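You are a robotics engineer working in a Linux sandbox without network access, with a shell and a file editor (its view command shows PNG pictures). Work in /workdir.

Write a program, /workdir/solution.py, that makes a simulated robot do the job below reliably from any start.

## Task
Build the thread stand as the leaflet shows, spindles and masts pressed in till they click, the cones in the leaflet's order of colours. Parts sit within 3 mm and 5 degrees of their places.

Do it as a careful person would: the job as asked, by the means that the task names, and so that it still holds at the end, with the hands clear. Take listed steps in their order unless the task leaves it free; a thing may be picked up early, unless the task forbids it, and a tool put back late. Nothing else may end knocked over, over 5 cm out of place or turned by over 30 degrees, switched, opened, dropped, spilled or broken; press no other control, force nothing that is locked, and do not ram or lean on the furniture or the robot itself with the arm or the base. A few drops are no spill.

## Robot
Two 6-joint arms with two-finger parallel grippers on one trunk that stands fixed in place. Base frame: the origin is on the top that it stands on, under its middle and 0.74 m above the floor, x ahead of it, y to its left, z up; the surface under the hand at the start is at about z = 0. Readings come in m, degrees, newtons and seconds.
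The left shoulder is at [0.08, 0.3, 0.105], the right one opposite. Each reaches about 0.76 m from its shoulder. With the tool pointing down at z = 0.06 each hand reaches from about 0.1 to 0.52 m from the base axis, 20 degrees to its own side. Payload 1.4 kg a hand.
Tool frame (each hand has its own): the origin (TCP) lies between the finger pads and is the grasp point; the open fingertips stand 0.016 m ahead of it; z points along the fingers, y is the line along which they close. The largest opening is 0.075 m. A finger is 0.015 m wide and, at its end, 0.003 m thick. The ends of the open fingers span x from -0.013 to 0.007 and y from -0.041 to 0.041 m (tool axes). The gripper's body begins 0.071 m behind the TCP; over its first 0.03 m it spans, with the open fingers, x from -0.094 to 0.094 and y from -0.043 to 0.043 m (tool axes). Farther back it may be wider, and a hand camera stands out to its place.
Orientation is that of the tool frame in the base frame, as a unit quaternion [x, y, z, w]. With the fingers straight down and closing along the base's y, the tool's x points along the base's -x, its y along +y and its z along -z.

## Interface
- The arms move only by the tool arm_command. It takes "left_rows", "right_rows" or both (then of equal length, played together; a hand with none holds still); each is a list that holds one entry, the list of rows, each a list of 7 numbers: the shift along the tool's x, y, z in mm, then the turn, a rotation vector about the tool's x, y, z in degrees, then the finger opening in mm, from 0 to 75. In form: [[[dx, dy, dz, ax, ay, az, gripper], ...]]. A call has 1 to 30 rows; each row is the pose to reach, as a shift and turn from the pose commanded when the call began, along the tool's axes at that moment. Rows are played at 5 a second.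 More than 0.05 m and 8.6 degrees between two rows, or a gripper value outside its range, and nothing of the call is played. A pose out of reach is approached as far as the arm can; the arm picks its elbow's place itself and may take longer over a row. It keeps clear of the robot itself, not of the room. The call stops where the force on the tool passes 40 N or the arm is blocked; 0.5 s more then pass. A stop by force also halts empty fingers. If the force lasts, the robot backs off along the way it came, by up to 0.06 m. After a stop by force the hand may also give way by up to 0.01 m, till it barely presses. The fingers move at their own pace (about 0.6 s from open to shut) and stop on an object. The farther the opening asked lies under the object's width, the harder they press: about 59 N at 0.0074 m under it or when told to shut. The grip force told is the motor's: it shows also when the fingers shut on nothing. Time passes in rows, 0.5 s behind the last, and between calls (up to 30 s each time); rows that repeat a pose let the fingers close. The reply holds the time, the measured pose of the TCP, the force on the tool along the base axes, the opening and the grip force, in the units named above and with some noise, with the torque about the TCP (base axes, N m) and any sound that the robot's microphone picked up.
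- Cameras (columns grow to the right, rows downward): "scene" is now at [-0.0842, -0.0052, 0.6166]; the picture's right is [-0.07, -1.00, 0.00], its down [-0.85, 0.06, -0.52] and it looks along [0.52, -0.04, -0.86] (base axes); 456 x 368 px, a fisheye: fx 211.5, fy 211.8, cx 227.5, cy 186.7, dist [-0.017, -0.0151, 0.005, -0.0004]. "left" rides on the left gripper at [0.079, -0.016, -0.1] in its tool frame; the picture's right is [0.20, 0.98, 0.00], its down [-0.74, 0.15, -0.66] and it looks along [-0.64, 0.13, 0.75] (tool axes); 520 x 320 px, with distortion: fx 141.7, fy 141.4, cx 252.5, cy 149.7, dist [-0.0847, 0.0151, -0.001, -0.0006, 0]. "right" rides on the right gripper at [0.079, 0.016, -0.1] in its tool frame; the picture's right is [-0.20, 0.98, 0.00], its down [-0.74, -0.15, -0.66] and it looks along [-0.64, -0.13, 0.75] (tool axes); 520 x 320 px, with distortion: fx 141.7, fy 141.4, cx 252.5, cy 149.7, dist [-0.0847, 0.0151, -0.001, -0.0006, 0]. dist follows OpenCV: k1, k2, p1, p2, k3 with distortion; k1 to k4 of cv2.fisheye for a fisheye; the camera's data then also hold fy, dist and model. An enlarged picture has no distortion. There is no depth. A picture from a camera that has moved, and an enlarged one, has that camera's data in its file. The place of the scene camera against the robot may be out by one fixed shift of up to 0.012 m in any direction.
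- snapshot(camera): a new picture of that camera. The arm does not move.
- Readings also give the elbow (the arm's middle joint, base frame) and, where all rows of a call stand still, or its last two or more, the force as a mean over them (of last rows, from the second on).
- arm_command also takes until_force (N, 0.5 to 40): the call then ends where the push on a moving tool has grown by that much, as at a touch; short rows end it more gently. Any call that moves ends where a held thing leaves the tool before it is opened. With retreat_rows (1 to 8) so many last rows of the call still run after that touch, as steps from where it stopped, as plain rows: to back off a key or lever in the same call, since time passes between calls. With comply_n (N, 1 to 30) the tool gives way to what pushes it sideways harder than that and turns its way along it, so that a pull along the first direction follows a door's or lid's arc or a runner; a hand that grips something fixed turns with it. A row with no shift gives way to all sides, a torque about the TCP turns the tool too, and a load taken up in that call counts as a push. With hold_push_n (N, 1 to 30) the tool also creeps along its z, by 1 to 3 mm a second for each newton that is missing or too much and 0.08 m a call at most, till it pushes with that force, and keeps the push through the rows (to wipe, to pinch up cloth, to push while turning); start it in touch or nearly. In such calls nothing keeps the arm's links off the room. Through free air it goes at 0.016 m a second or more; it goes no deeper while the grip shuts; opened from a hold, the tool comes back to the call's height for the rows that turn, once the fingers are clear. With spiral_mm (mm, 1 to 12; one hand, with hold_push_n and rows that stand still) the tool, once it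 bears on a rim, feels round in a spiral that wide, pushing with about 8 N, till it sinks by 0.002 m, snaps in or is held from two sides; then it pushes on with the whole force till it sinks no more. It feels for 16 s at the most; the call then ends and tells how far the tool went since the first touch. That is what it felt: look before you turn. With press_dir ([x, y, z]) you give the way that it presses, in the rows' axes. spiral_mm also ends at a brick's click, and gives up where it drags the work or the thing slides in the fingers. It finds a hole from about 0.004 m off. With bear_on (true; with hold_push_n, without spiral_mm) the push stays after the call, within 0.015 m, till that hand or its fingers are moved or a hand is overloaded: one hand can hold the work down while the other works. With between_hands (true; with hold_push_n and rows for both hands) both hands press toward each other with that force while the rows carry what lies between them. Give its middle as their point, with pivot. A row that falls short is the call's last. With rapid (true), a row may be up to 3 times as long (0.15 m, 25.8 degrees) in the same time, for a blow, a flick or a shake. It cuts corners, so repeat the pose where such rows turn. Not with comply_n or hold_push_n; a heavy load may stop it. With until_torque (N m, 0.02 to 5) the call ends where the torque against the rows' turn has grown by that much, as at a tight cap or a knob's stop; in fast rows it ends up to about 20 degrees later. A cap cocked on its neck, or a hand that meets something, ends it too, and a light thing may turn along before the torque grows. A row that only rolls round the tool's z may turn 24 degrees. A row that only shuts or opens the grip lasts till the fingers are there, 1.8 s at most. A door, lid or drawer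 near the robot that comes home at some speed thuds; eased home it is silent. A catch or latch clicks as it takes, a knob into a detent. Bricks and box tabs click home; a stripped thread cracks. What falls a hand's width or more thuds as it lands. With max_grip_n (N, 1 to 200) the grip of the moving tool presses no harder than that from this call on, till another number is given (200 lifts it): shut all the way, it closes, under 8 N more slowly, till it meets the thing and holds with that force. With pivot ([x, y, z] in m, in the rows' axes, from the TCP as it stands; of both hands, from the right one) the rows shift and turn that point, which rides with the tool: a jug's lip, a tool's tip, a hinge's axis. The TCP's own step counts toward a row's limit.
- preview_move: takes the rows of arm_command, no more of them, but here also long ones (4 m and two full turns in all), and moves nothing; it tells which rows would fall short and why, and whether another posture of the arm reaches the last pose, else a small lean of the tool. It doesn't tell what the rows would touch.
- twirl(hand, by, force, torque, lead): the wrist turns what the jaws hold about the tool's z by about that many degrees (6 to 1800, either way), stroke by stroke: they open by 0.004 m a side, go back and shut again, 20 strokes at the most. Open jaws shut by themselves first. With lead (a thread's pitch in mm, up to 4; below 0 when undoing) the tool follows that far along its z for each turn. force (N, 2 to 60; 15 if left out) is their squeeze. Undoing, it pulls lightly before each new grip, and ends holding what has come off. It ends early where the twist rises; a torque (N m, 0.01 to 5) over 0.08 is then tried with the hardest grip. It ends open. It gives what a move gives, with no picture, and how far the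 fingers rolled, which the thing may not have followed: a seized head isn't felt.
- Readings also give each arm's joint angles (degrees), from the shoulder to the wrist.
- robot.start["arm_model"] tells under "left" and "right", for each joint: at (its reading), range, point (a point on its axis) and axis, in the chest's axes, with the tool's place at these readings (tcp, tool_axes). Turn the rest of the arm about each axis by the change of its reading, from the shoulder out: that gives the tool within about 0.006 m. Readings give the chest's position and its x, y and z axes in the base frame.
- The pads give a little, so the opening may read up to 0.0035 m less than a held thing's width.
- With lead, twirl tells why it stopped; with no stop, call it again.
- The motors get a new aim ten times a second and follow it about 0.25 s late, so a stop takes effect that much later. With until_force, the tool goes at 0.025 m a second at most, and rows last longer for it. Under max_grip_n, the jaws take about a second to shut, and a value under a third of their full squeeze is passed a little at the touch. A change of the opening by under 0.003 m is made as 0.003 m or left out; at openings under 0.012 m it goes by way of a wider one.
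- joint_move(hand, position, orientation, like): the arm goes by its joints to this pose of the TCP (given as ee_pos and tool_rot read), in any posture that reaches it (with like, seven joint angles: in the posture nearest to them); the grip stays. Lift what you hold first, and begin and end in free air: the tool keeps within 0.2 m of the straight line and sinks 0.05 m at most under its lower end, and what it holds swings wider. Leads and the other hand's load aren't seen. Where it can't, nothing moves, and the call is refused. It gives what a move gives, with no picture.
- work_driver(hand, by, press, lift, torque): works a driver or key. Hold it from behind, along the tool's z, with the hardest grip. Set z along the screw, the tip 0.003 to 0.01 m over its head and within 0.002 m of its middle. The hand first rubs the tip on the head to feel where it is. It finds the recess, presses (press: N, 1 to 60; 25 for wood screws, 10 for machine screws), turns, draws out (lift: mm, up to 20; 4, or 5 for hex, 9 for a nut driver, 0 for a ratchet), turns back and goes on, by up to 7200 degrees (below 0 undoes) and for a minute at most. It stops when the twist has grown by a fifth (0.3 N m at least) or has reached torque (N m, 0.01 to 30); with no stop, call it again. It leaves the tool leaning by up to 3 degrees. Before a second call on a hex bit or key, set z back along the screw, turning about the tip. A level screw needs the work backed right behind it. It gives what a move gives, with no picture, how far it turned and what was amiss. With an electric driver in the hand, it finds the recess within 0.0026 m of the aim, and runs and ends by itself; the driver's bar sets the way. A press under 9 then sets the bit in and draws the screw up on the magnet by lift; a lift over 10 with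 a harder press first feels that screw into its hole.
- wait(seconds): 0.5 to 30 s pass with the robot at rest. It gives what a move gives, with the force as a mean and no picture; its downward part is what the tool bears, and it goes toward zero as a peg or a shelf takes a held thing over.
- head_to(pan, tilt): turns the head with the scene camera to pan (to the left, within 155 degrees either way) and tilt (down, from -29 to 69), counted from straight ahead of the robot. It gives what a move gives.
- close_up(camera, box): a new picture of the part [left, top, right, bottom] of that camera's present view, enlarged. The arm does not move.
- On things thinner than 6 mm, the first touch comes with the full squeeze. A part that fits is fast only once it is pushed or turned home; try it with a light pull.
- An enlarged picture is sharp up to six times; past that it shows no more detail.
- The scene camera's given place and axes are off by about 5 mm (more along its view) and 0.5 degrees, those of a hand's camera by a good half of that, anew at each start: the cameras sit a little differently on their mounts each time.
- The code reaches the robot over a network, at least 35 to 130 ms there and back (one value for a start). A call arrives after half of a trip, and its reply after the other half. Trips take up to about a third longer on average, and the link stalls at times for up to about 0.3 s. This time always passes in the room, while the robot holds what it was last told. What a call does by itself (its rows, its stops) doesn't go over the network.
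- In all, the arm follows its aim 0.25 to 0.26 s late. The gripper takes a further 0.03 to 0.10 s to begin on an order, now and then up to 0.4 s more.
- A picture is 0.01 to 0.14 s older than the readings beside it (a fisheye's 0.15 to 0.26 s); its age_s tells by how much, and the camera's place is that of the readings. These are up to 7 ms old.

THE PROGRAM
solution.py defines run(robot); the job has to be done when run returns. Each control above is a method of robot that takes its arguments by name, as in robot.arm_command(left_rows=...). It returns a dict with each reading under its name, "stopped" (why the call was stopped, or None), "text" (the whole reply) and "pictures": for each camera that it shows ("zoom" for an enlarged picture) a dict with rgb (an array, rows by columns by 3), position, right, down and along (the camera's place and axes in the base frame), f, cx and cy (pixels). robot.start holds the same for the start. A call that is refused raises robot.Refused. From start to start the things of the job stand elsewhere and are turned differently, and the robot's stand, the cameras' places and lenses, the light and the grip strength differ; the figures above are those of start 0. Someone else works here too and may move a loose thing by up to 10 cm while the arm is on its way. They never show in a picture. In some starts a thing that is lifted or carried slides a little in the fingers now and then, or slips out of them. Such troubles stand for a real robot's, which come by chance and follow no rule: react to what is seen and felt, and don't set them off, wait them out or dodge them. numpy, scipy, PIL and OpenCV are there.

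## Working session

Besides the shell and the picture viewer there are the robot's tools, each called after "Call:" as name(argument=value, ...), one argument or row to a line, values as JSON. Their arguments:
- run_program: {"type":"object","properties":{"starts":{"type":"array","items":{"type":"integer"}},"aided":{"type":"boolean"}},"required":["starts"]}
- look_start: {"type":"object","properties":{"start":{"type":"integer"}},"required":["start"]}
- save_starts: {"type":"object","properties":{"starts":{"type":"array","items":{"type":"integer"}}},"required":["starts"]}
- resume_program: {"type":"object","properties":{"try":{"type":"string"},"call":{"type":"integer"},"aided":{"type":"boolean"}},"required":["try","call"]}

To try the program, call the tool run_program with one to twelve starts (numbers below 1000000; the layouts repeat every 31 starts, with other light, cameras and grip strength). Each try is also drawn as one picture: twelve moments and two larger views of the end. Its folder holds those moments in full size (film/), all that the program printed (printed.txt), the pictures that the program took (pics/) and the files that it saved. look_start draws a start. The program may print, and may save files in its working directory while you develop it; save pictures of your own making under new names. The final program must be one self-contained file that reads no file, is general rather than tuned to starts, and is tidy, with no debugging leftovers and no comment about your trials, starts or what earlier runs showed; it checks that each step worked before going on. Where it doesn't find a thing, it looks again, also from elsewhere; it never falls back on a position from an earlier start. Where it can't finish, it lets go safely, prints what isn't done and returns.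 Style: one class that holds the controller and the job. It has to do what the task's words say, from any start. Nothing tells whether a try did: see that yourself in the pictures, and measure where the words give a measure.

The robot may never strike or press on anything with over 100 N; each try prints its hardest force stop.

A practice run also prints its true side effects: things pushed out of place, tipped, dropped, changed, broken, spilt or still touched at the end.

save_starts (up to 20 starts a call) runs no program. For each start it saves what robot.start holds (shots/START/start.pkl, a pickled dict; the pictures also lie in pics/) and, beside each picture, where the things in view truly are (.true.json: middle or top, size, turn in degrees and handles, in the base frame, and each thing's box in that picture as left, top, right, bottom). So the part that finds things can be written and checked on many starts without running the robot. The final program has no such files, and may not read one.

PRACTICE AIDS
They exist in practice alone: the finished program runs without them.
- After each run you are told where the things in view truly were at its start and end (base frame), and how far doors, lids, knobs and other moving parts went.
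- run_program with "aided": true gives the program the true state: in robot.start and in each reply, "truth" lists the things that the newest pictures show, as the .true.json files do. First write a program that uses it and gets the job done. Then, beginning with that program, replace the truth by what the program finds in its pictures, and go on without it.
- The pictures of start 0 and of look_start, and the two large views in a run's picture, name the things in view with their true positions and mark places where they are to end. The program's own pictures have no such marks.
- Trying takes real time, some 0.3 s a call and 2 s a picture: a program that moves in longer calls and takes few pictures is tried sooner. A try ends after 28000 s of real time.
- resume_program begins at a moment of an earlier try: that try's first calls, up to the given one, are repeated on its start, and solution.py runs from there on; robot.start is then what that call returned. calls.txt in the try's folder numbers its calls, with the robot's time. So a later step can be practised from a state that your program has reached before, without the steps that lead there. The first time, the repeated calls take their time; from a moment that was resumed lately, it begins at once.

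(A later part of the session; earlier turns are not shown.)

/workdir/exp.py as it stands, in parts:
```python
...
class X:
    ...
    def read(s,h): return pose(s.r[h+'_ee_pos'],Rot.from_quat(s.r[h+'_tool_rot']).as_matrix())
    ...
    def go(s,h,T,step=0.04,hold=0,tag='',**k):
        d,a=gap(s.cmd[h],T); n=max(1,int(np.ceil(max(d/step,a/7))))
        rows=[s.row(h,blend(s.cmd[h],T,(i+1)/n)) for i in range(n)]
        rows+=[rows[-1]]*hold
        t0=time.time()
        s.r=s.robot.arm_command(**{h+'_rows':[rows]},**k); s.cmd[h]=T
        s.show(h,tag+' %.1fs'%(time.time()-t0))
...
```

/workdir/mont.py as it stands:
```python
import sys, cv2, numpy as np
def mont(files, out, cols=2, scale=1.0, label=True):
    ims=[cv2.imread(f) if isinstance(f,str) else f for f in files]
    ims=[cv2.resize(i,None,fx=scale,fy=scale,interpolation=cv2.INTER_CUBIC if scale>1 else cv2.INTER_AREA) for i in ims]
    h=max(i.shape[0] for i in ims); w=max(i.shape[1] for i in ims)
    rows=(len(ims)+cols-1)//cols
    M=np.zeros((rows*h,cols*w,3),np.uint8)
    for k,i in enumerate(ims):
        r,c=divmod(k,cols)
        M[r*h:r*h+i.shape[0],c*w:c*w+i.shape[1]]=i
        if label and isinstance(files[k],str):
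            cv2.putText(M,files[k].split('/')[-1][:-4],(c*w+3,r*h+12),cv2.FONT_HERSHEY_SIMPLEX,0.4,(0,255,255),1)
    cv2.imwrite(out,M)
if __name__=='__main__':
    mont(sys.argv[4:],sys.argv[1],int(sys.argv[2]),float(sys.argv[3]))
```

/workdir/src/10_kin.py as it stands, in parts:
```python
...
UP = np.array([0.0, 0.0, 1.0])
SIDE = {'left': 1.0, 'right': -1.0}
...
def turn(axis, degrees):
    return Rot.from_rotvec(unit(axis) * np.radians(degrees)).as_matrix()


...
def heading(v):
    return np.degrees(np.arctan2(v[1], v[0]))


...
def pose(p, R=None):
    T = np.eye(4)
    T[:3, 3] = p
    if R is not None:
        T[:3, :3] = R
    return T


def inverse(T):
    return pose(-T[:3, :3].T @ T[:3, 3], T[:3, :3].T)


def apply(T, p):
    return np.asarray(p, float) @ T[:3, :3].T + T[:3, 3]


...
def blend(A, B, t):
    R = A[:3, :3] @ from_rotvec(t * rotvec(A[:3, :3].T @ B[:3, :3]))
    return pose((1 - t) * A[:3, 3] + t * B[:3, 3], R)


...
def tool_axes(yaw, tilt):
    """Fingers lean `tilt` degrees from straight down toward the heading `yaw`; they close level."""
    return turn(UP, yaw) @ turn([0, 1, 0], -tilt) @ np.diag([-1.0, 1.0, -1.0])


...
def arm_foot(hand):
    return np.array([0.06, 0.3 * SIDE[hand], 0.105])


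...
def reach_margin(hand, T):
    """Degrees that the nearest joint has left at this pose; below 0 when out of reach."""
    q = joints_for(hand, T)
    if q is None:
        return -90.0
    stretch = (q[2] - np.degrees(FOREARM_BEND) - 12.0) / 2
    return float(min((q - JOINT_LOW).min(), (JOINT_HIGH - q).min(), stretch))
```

View /workdir/view/a.png

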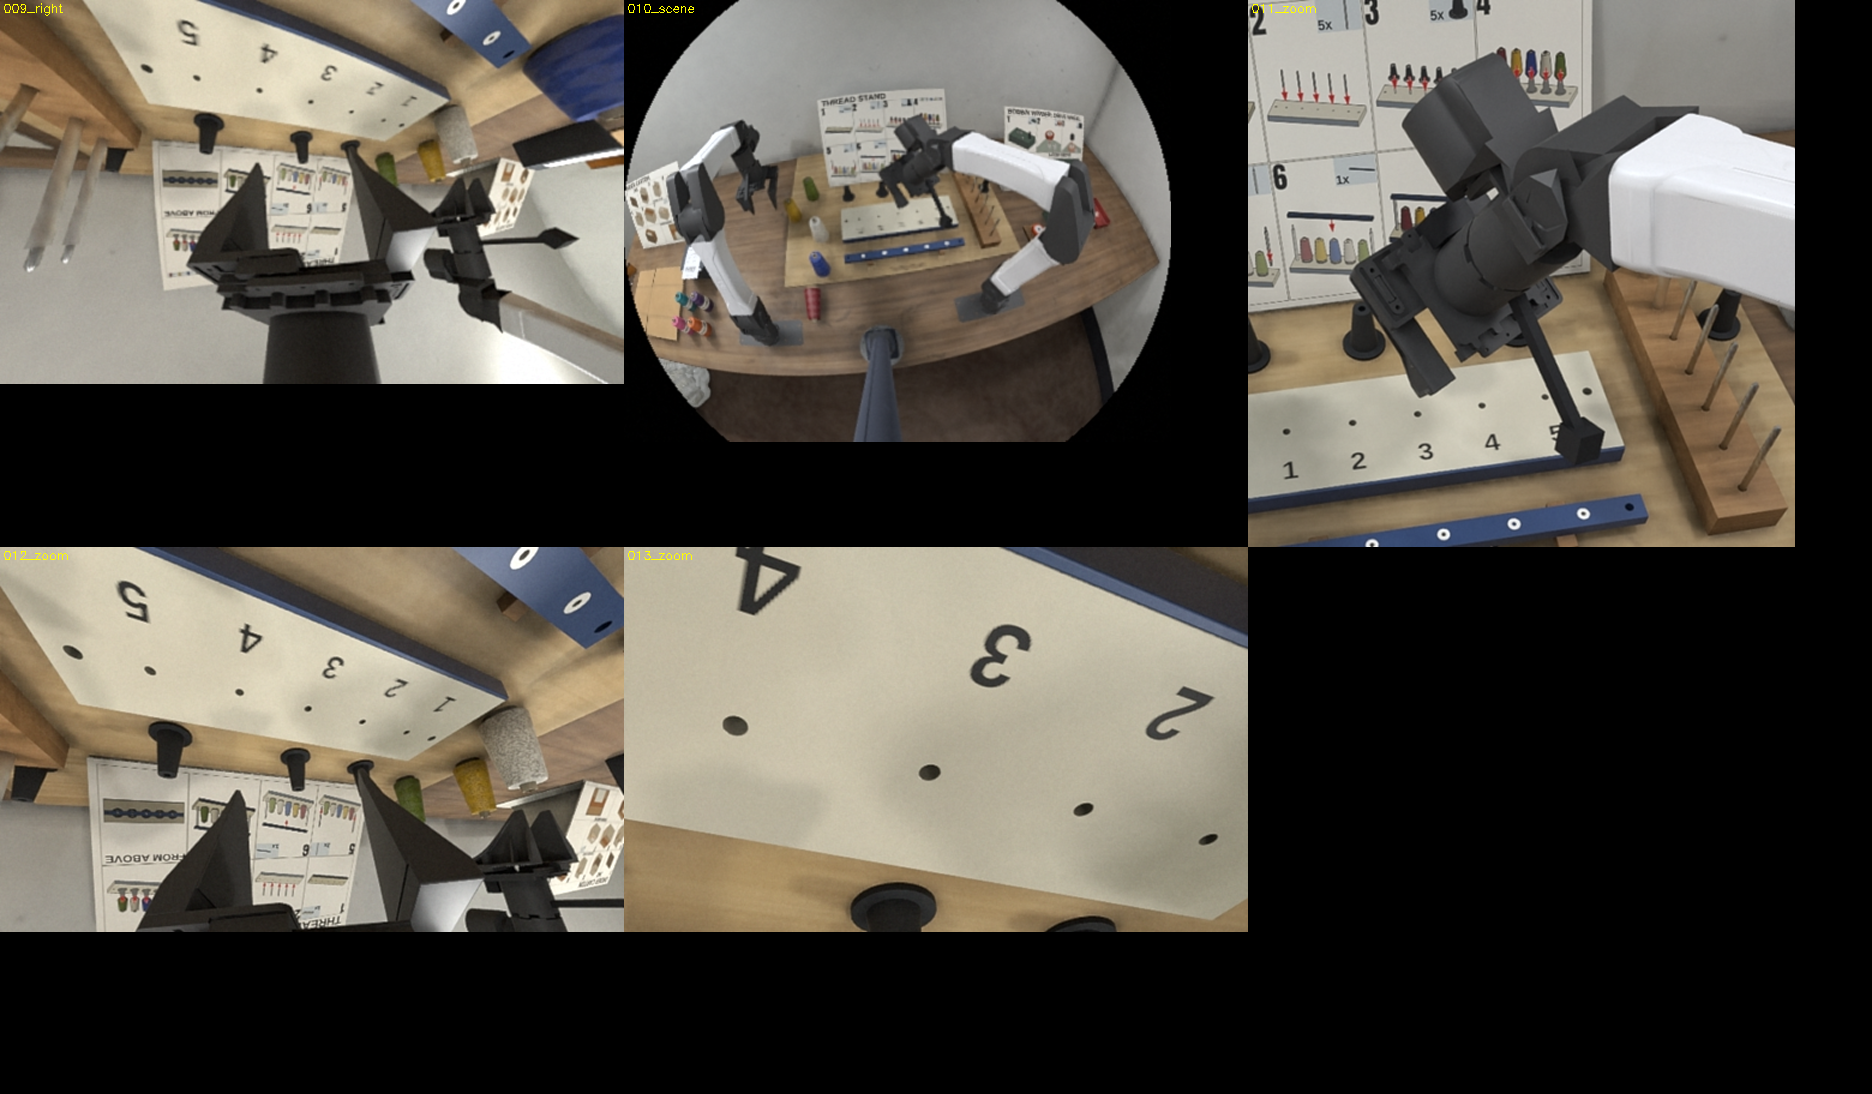

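```bash
cd /workdir; d=$(ls -d runs/* | tail -1); python3 mont.py view/a.png 3 1.2 $d/pics/06*.png $d/pics/070*.png  $d/pics/07[34]*.png; cat $d/pics/012_zoom.json $d/pics/013_zoom.json $d/pics/009_right.json
```

```text
{"position": [0.228, -0.1721, 0.1714], "right": [-0.3843, 0.9157, 0.1175], "down": [0.2658, -0.0122, 0.9639], "along": [0.8841, 0.4017, -0.2387], "f": 185.5, "cx": 248.0, "cy": 220.8, "age_s": 0.113}{"position": [0.228, -0.1721, 0.1713], "right": [-0.3843, 0.9157, 0.1175], "down": [0.2659, -0.0122, 0.9639], "along": [0.8841, 0.4017, -0.2388], "f": 525.6, "cx": 229.9, "cy": 431.8, "age_s": 0.096}{"position": [0.228, -0.1721, 0.1714], "right": [-0.3843, 0.9157, 0.1176], "down": [0.2658, -0.0123, 0.9639], "along": [0.8841, 0.4017, -0.2386], "f": 141.7, "cx": 252.5, "cy": 149.7, "fy": 141.4, "dist": [-0.0847, 0.0151, -0.001, -0.0006, 0], "model": "radial", "age_s": 0.11}
```

View /workdir/view/a.png

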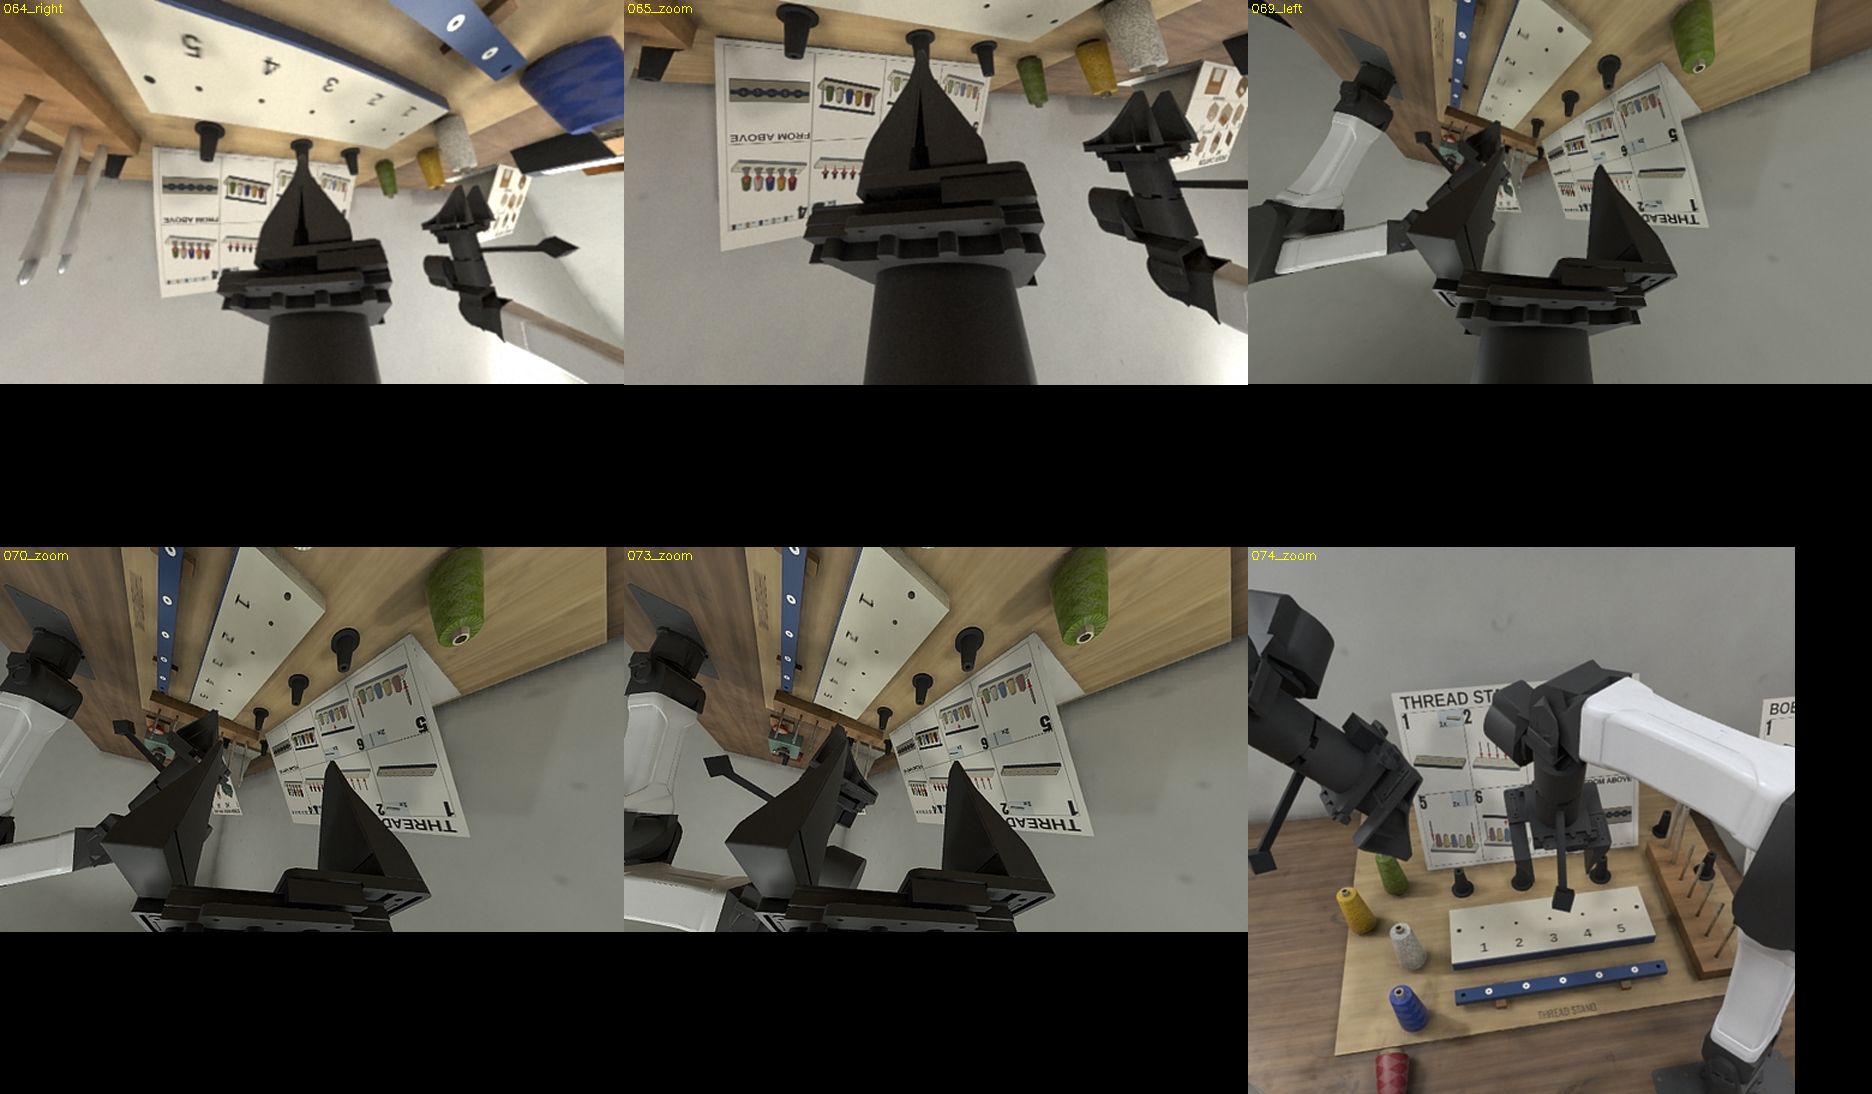

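```bash
cd /workdir; cat > src/20_view.py <<'EOF'


# ---------------------------------------------------------------- pictures

class View:
    """A picture with its camera. The pose T has the picture's right, down and along as its axes."""

    def __init__(self, data, T=None):
        self.data = data
        self.rgb = np.ascontiguousarray(data['rgb'][..., :3])
        self.h, self.w = self.rgb.shape[:2]
        self.T = camera_pose(data) if T is None else T
        self.f = np.array([data['f'], data.get('fy', data['f'])], float)
        self.c = np.array([data['cx'], data['cy']], float)
        self.dist = None if data.get('dist') is None else np.asarray(data['dist'], float)
        self.fisheye = data.get('model') == 'fisheye'

    @property
    def eye(self):
        return self.T[:3, 3]

    def moved(self, T):
        return View(self.data, T)

    def project(self, P):
        q = (np.asarray(P, float) - self.eye) @ self.T[:3, :3]
        z = np.maximum(q[..., 2:], 1e-4)
        n = q[..., :2] / z
        if self.dist is not None:
            r2 = (n * n).sum(-1, keepdims=True)
            k = self.dist
            if self.fisheye:
                r = np.sqrt(r2) + 1e-12
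                t = np.arctan(r)
                n = n / r * t * (1 + k[0] * t ** 2 + k[1] * t ** 4 + k[2] * t ** 6 + k[3] * t ** 8)
            else:
                x, y = n[..., :1], n[..., 1:]
                skew = np.concatenate([2 * k[2] * x * y + k[3] * (r2 + 2 * x * x),
                                       k[2] * (r2 + 2 * y * y) + 2 * k[3] * x * y], -1)
                n = n * (1 + k[0] * r2 + k[1] * r2 ** 2 + k[4] * r2 ** 3) + skew
        return n * self.f + self.c

    def rays(self, uv):
        uv = np.asarray(uv, float)
        n = (uv - self.c) / self.f
        if self.dist is not None:
            flat, K = n.reshape(-1, 1, 2), np.eye(3)
            if self.fisheye:
                n = cv2.fisheye.undistortPoints(flat, K, self.dist)
            else:
                n = cv2.undistortPointsIter(flat, K, self.dist, None, None, (cv2.TERM_CRITERIA_COUNT, 30, 0))
            n = n.reshape(uv.shape)
        d = np.concatenate([n, np.ones_like(n[..., :1])], -1) @ self.T[:3, :3].T
        return d / np.linalg.norm(d, axis=-1, keepdims=True)

    def on_plane(self, uv, point, normal=UP):
        d = self.rays(uv)
        return self.eye + d * (((np.asarray(point) - self.eye) @ normal) / (d @ normal))[..., None]

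    def at_height(self, uv, z):
        return self.on_plane(uv, [0, 0, z])

    def shows(self, P, margin=2):
        uv = self.project(P)
        ahead = (np.asarray(P, float) - self.eye) @ self.T[:3, 2] > 0.01
        return ahead & (uv >= margin).all(-1) & (uv[..., 0] < self.w - 1 - margin) & (uv[..., 1] < self.h - 1 - margin)

    def pixel_size(self, P):
        """Metres that one pixel spans at this point."""
        return float((np.asarray(P) - self.eye) @ self.T[:3, 2] / self.f[0])

    def sample(self, P, image=None):
        """Colours at a grid of points in the room."""
        return sample(self.rgb if image is None else image, self.project(P))


def camera_pose(data):
    u, _, vt = np.linalg.svd(np.array([data['right'], data['down'], data['along']], float).T)
    return pose(data['position'], u @ vt)


def sample(image, uv):
    uv = np.asarray(uv, np.float32)
    flat = uv.reshape(-1, uv.shape[-2] if uv.ndim > 1 else 1, 2)
    out = cv2.remap(image.astype(np.float32), flat, None, cv2.INTER_LINEAR, borderMode=cv2.BORDER_REPLICATE)
    return out.reshape(uv.shape[:-1] + image.shape[2:])
EOF
cat > dev.py <<'EOF'
import glob,json,pickle,sys,os
for f in sorted(glob.glob('/workdir/src/[1-6]*.py')): exec(compile(open(f).read(),f,'exec'))
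from mont import mont
np.set_printoptions(precision=4,suppress=True,linewidth=200)
def load(p):
    p=p[:-4] if p.endswith('.png') else p
    d=json.load(open(p+'.json')); d['rgb']=cv2.imread(p+'.png')[...,::-1].copy()
    return View(d)
def save(name,im,scale=1):
    im=np.clip(im,0,255).astype(np.uint8)
    if im.ndim==3: im=im[...,::-1]
    if scale!=1: im=cv2.resize(im,None,fx=scale,fy=scale,interpolation=cv2.INTER_CUBIC)
    cv2.imwrite('/workdir/view/'+name+'.png',im)
def last(k=1): return sorted(glob.glob('/workdir/runs/*'))[-k]
EOF
cat > t4.py <<'EOF'
from dev import *
v=load('runs/002_start0/pics/007_zoom')
xs=np.arange(0.45,0.2,-0.0004);ys=np.arange(0.12,-0.32,-0.0004)
P=np.stack(np.broadcast_arrays(xs[:,None],ys[None,:],0.03),-1)
im=v.sample(P); save('a',im)
g=im.mean(-1)
m=(g>140)&(im[...,2]>0.75*im[...,0])
lab,n=ndimage.label(m);k=np.argmax(np.bincount(lab.ravel())[1:])+1
fill=ndimage.binary_fill_holes(lab==k)
r=cv2.minAreaRect(np.argwhere(fill)[:,::-1].astype(np.float32));print(r, r[1][0]*.4,r[1][1]*.4)
l2,n=ndimage.label(fill&(lab!=k))
for i in range(1,n+1):
    c=ndimage.center_of_mass(l2==i);print((np.array(c)-r[0][::-1])*-0.4,np.sqrt((l2==i).sum()/np.pi)*0.8)
print(0.45-r[0][1]*0.0004,0.12-r[0][0]*0.0004)
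EOF
python3 t4.py
```

```text
((545.802734375, 198.76458740234375), (278.43707275390625, 862.024658203125), 89.83905792236328) 111.37482910156251 344.80986328125005
[   8.9531 -157.4067] 8.856159210159111
[  7.7014 157.3752] 10.082432506674934
[  8.5148 -58.7593] 6.755213193031604
[   8.7383 -117.7366] 6.724988373892774
[  7.5085 117.8429] 7.843655703917853
[ 8.1006 58.9733] 6.845086942198323
[8.3124 0.1022] 7.035876171402048
[ -32.2181 -117.8391] 12.718189798990856
[-33.0013 -59.4086] 13.166787626871628
[-34.4412 117.8853] 12.885279843040477
[-33.6616  59.0025] 12.45926824874202
[-33.1792  -0.6797] 12.401908603275857
0.3704941650390625 -0.09832109375
```

View /workdir/view/a.png

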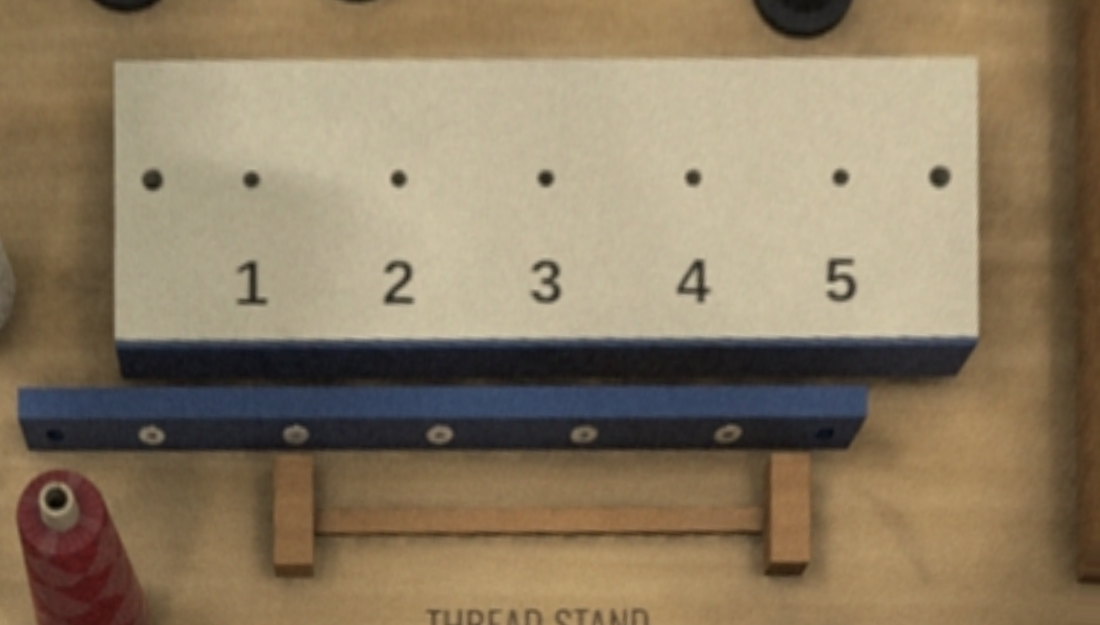

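```bash
cd /workdir; cat > main.py <<'EOF'
import pickle
def zoom(x,cam,P,T=None,pad=8):
    d=x.robot.start['pictures'][cam]
    v=View(d)
    if cam!='scene':
        T0=pose(x.robot.start[cam+'_ee_pos'],Rot.from_quat(x.robot.start[cam+'_tool_rot']).as_matrix())
        v=v.moved(x.read(cam)@inverse(T0)@v.T)
    else: v=x.sv
    uv=v.project(P); lo=np.maximum(uv.min(0)-pad,0); hi=np.minimum(uv.max(0)+pad,[v.w,v.h])
    r=x.robot.close_up(camera=cam,box=[int(lo[0]),int(lo[1]),int(hi[0]),int(hi[1])])
    return r
def run(robot):
    x=X(robot); x.show=lambda *a:None
    robot.head_to(pan=-10,tilt=55)
    r=robot.snapshot(camera='scene'); x.sv=View(r['pictures']['scene'])
    b=np.array([t['centre'] for t in robot.start['truth'] if t['name']=='stand base'][0]); b[2]=0.03
    C=np.array([b+[i*0.06,j*0.18,0] for i in(-1,1) for j in(-1,1)])
    log=[]
    x.go('right',pose([0.21,-0.5,0.28],tool_axes(-30,40)))
    x.go('left',pose([0.3,0.4,0.28],tool_axes(20,40)))
    log.append(('scene',zoom(x,'scene',C)))
    for c in [[0.48,0.1,0.05],[0.3,0.15,0.05],[0.15,0.15,0.02],[0.45,-0.35,0.12],[0.3,-0.35,0.08],[0.245,-0.2,0.02],[0.245,0.0,0.02],[0.48,-0.1,0.03]]:
        zoom(x,'scene',np.array([c])+[[0.05,0.05,0.05],[-0.05,-0.05,-0.05]])
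    rng=np.random.default_rng(1)
    for h in ['right','left']:
        s=SIDE[h]
        x.go(h,pose([0.3,0.2*s,0.28],tool_axes(-20*s,35)))
        n=0
        while n<26:
            p=b+[rng.uniform(-0.1,0.08),rng.uniform(-0.14,0.14),0]; p[2]=rng.uniform(0.15,0.3) if h=='right' else rng.uniform(0.19,0.3)
            tilt=rng.uniform(5,55)
            T=pose(p,tool_axes(heading(p-arm_foot(h))+rng.uniform(-40,40),tilt)@turn(UP,rng.uniform(-15,15)))
            if min(reach_margin(h,blend(x.cmd[h],T,t)) for t in np.linspace(0.1,1,10))<3: continue
            cam=apply(T,[0.079,0,-0.1])
            if cam[1]<b[1]-0.17 or cam[2]<0.15: continue
            n+=1
            x.go(h,T)
            cmd=x.cmd[h].copy()
            r=zoom(x,h,C,pad=25); r['cmd']=cmd
            log.append((h,r))
        x.go(h,pose([0.3,0.15*s,0.3],tool_axes(-20*s,40)))
        x.go(h,pose([0.3,0.4*s,0.3],tool_axes(20*s,40)))
    pickle.dump((robot.start,log),open('log.pkl','wb'))
EOF
cat src/10_kin.py src/20_view.py exp.py main.py > solution.py
```

```text
(no output)
```

Call:
run_program(
  starts=[10,7,18],
  aided=true,
)

```text
start 10: the program ran to its end; ended at 126 s after 123 calls; force stops 0; side effects: none; picture: runs/005_start10/film.png
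truly, at the start (base frame, m): stand base middle [0.358, -0.1, 0.018], turned -90.0 degrees; cone holder middle [0.48, 0.046, 0.031], turned 0.0 degrees; machine cone middle [0.128, 0.161, 0.019], turned 90.0 degrees; cone holder middle [0.47, -0.216, 0.031], turned 34.0 degrees; machine cone middle [0.423, 0.222, 0.054], turned -117.0 degrees; cone holder middle [0.478, -0.066, 0.031], turned -17.0 degrees; machine cone middle [0.226, 0.132, 0.054], turned 166.0 degrees; cone holder middle [0.445, -0.416, 0.031], turned 179.0 degrees; machine cone middle [0.335, 0.135, 0.054], turned 150.0 degrees; cone holder middle [0.57, -0.373, 0.031], turned 95.0 degrees; machine cone middle [0.501, 0.166, 0.054], turned -113.0 degrees; guide bar middle [0.245, -0.1, 0.024], turned -90.0 degrees; spindle middle [0.244, -0.35, 0.071], turned 0.0 degrees; spindle middle [0.286, -0.35, 0.071], turned 0.0 degrees; spindle middle [0.328, -0.35, 0.071], turned 0.0 degrees; spindle middle [0.37, -0.35, 0.071], turned 0.0 degrees
truly, at the end (base frame, m): stand base middle [0.358, -0.1, 0.018], turned -90.0 degrees; cone holder middle [0.48, 0.046, 0.031], turned 0.0 degrees; machine cone middle [0.128, 0.161, 0.019], turned 90.0 degrees; cone holder middle [0.47, -0.216, 0.031], turned 34.0 degrees; machine cone middle [0.423, 0.222, 0.054], turned -117.0 degrees; cone holder middle [0.478, -0.066, 0.031], turned -17.0 degrees; machine cone middle [0.226, 0.132, 0.054], turned 166.0 degrees; cone holder middle [0.445, -0.416, 0.031], turned 179.0 degrees; machine cone middle [0.335, 0.135, 0.054], turned 150.0 degrees; cone holder middle [0.57, -0.373, 0.031], turned 95.0 degrees; machine cone middle [0.501, 0.166, 0.054], turned -113.0 degrees; guide bar middle [0.245, -0.1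, 0.024], turned -90.0 degrees; spindle middle [0.286, -0.35, 0.071], turned 0.0 degrees; spindle middle [0.328, -0.35, 0.071], turned 0.0 degrees; spindle middle [0.37, -0.35, 0.071], turned 0.0 degrees; spindle middle [0.412, -0.35, 0.071], turned 0.0 degrees

start 7: the program ran to its end; ended at 116 s after 123 calls; force stops 0; side effects: none; picture: runs/005_start7/film.png
truly, at the start (base frame, m): stand base middle [0.358, -0.1, 0.018], turned -90.0 degrees; cone holder middle [0.48, 0.046, 0.031], turned 0.0 degrees; machine cone middle [0.291, 0.128, 0.054], turned -53.0 degrees; cone holder middle [0.472, -0.076, 0.031], turned 64.0 degrees; machine cone middle [0.113, 0.152, 0.019], turned -106.0 degrees; cone holder middle [0.481, 0.197, 0.031], turned -160.0 degrees; machine cone middle [0.48, 0.12, 0.054], turned -79.0 degrees; cone holder middle [0.462, -0.183, 0.031], turned 14.0 degrees; machine cone middle [0.397, 0.205, 0.054], turned -3.0 degrees; cone holder middle [0.48, -0.246, 0.031], turned 0.0 degrees; machine cone middle [0.313, 0.222, 0.054], turned 11.0 degrees; guide bar middle [0.245, -0.1, 0.024], turned -90.0 degrees; spindle middle [0.244, -0.35, 0.071], turned 0.0 degrees; spindle middle [0.286, -0.35, 0.071], turned 0.0 degrees; spindle middle [0.328, -0.35, 0.071], turned 0.0 degrees; mast middle [0.454, -0.35, 0.104], turned 0.0 degrees
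truly, at the end (base frame, m): stand base middle [0.358, -0.1, 0.018], turned -90.0 degrees; cone holder middle [0.48, 0.046, 0.031], turned 0.0 degrees; machine cone middle [0.291, 0.128, 0.054], turned -53.0 degrees; cone holder middle [0.472, -0.076, 0.031], turned 64.0 degrees; machine cone middle [0.113, 0.152, 0.019], turned -106.0 degrees; cone holder middle [0.481, 0.197, 0.031], turned -160.0 degrees; machine cone middle [0.48, 0.12, 0.054], turned -79.0 degrees; cone holder middle [0.462, -0.183, 0.031], turned 14.0 degrees; machine cone middle [0.397, 0.205, 0.054], turned -3.0 degrees; cone holder middle [0.48, -0.246, 0.031], turned 0.0 degrees; machine cone middle [0.313, 0.222, 0.054], turned 11.0 degrees; guide bar middle [0.245, -0.1, 0.024], turned -90.0 degrees; spindle middle [0.286, -0.35, 0.071], turned 0.0 degrees; spindle middle [0.328, -0.35, 0.071], turned 0.0 degrees; spindle middle [0.37, -0.35, 0.071], turned 0.0 degrees; spindle middle [0.412, -0.35, 0.071], turned 0.0 degrees

start 18: the program ran to its end; ended at 121 s after 123 calls; force stops 0; side effects: none; picture: runs/005_start18/film.png
truly, at the start (base frame, m): stand base middle [0.358, -0.1, 0.018], turned -90.0 degrees; cone holder middle [0.448, 0.139, 0.031], turned 154.0 degrees; machine cone middle [0.529, 0.148, 0.054], turned -177.0 degrees; cone holder middle [0.48, -0.027, 0.031], turned 0.0 degrees; machine cone middle [0.119, 0.161, 0.019], turned 83.0 degrees; cone holder middle [0.48, -0.1, 0.031], turned 0.0 degrees; machine cone middle [0.45, 0.056, 0.054], turned 90.0 degrees; cone holder middle [0.498, -0.418, 0.031], turned 10.0 degrees; machine cone middle [0.351, 0.226, 0.054], turned 174.0 degrees; cone holder middle [0.478,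 -0.188, 0.031], turned -147.0 degrees; machine cone middle [0.12, 0.115, 0.019], turned -78.0 degrees; guide bar middle [0.245, -0.1, 0.024], turned -90.0 degrees; spindle middle [0.244, -0.35, 0.071], turned 0.0 degrees; spindle middle [0.286, -0.35, 0.071], turned 0.0 degrees; spindle middle [0.328, -0.35, 0.071], turned 0.0 degrees; spindle middle [0.37, -0.35, 0.071], turned 0.0 degrees
truly, at the end (base frame, m): stand base middle [0.358, -0.1, 0.018], turned -90.0 degrees; cone holder middle [0.448, 0.139, 0.031], turned 154.0 degrees; machine cone middle [0.529, 0.148, 0.054], turned -177.0 degrees; cone holder middle [0.48, -0.027, 0.031], turned 0.0 degrees; machine cone middle [0.119, 0.161, 0.019], turned 83.0 degrees; cone holder middle [0.48, -0.1, 0.031], turned 0.0 degrees; machine cone middle [0.45, 0.056, 0.054], turned 90.0 degrees; cone holder middle [0.498, -0.418, 0.031], turned 10.0 degrees; machine cone middle [0.351, 0.226, 0.054], turned 174.0 degrees; cone holder middle [0.478, -0.188, 0.031], turned -147.0 degrees; machine cone middle [0.12, 0.115, 0.019], turned -78.0 degrees; guide bar middle [0.245, -0.1, 0.024], turned -90.0 degrees; spindle middle [0.286, -0.35, 0.071], turned 0.0 degrees; spindle middle [0.328, -0.35, 0.071], turned 0.0 degrees; spindle middle [0.37, -0.35, 0.071], turned 0.0 degrees; spindle middle [0.412, -0.35, 0.071], turned 0.0 degrees
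```

```bash
cd /workdir; ls runs; d=$(ls -d runs/*start10 | tail -1); python3 mont.py view/a.png 4 1 $(ls $d/pics/*zoom.png | sed -n '2,13p')
```

```text
002_start0
003_start10
004_start10
005_start10
005_start18
005_start7
```

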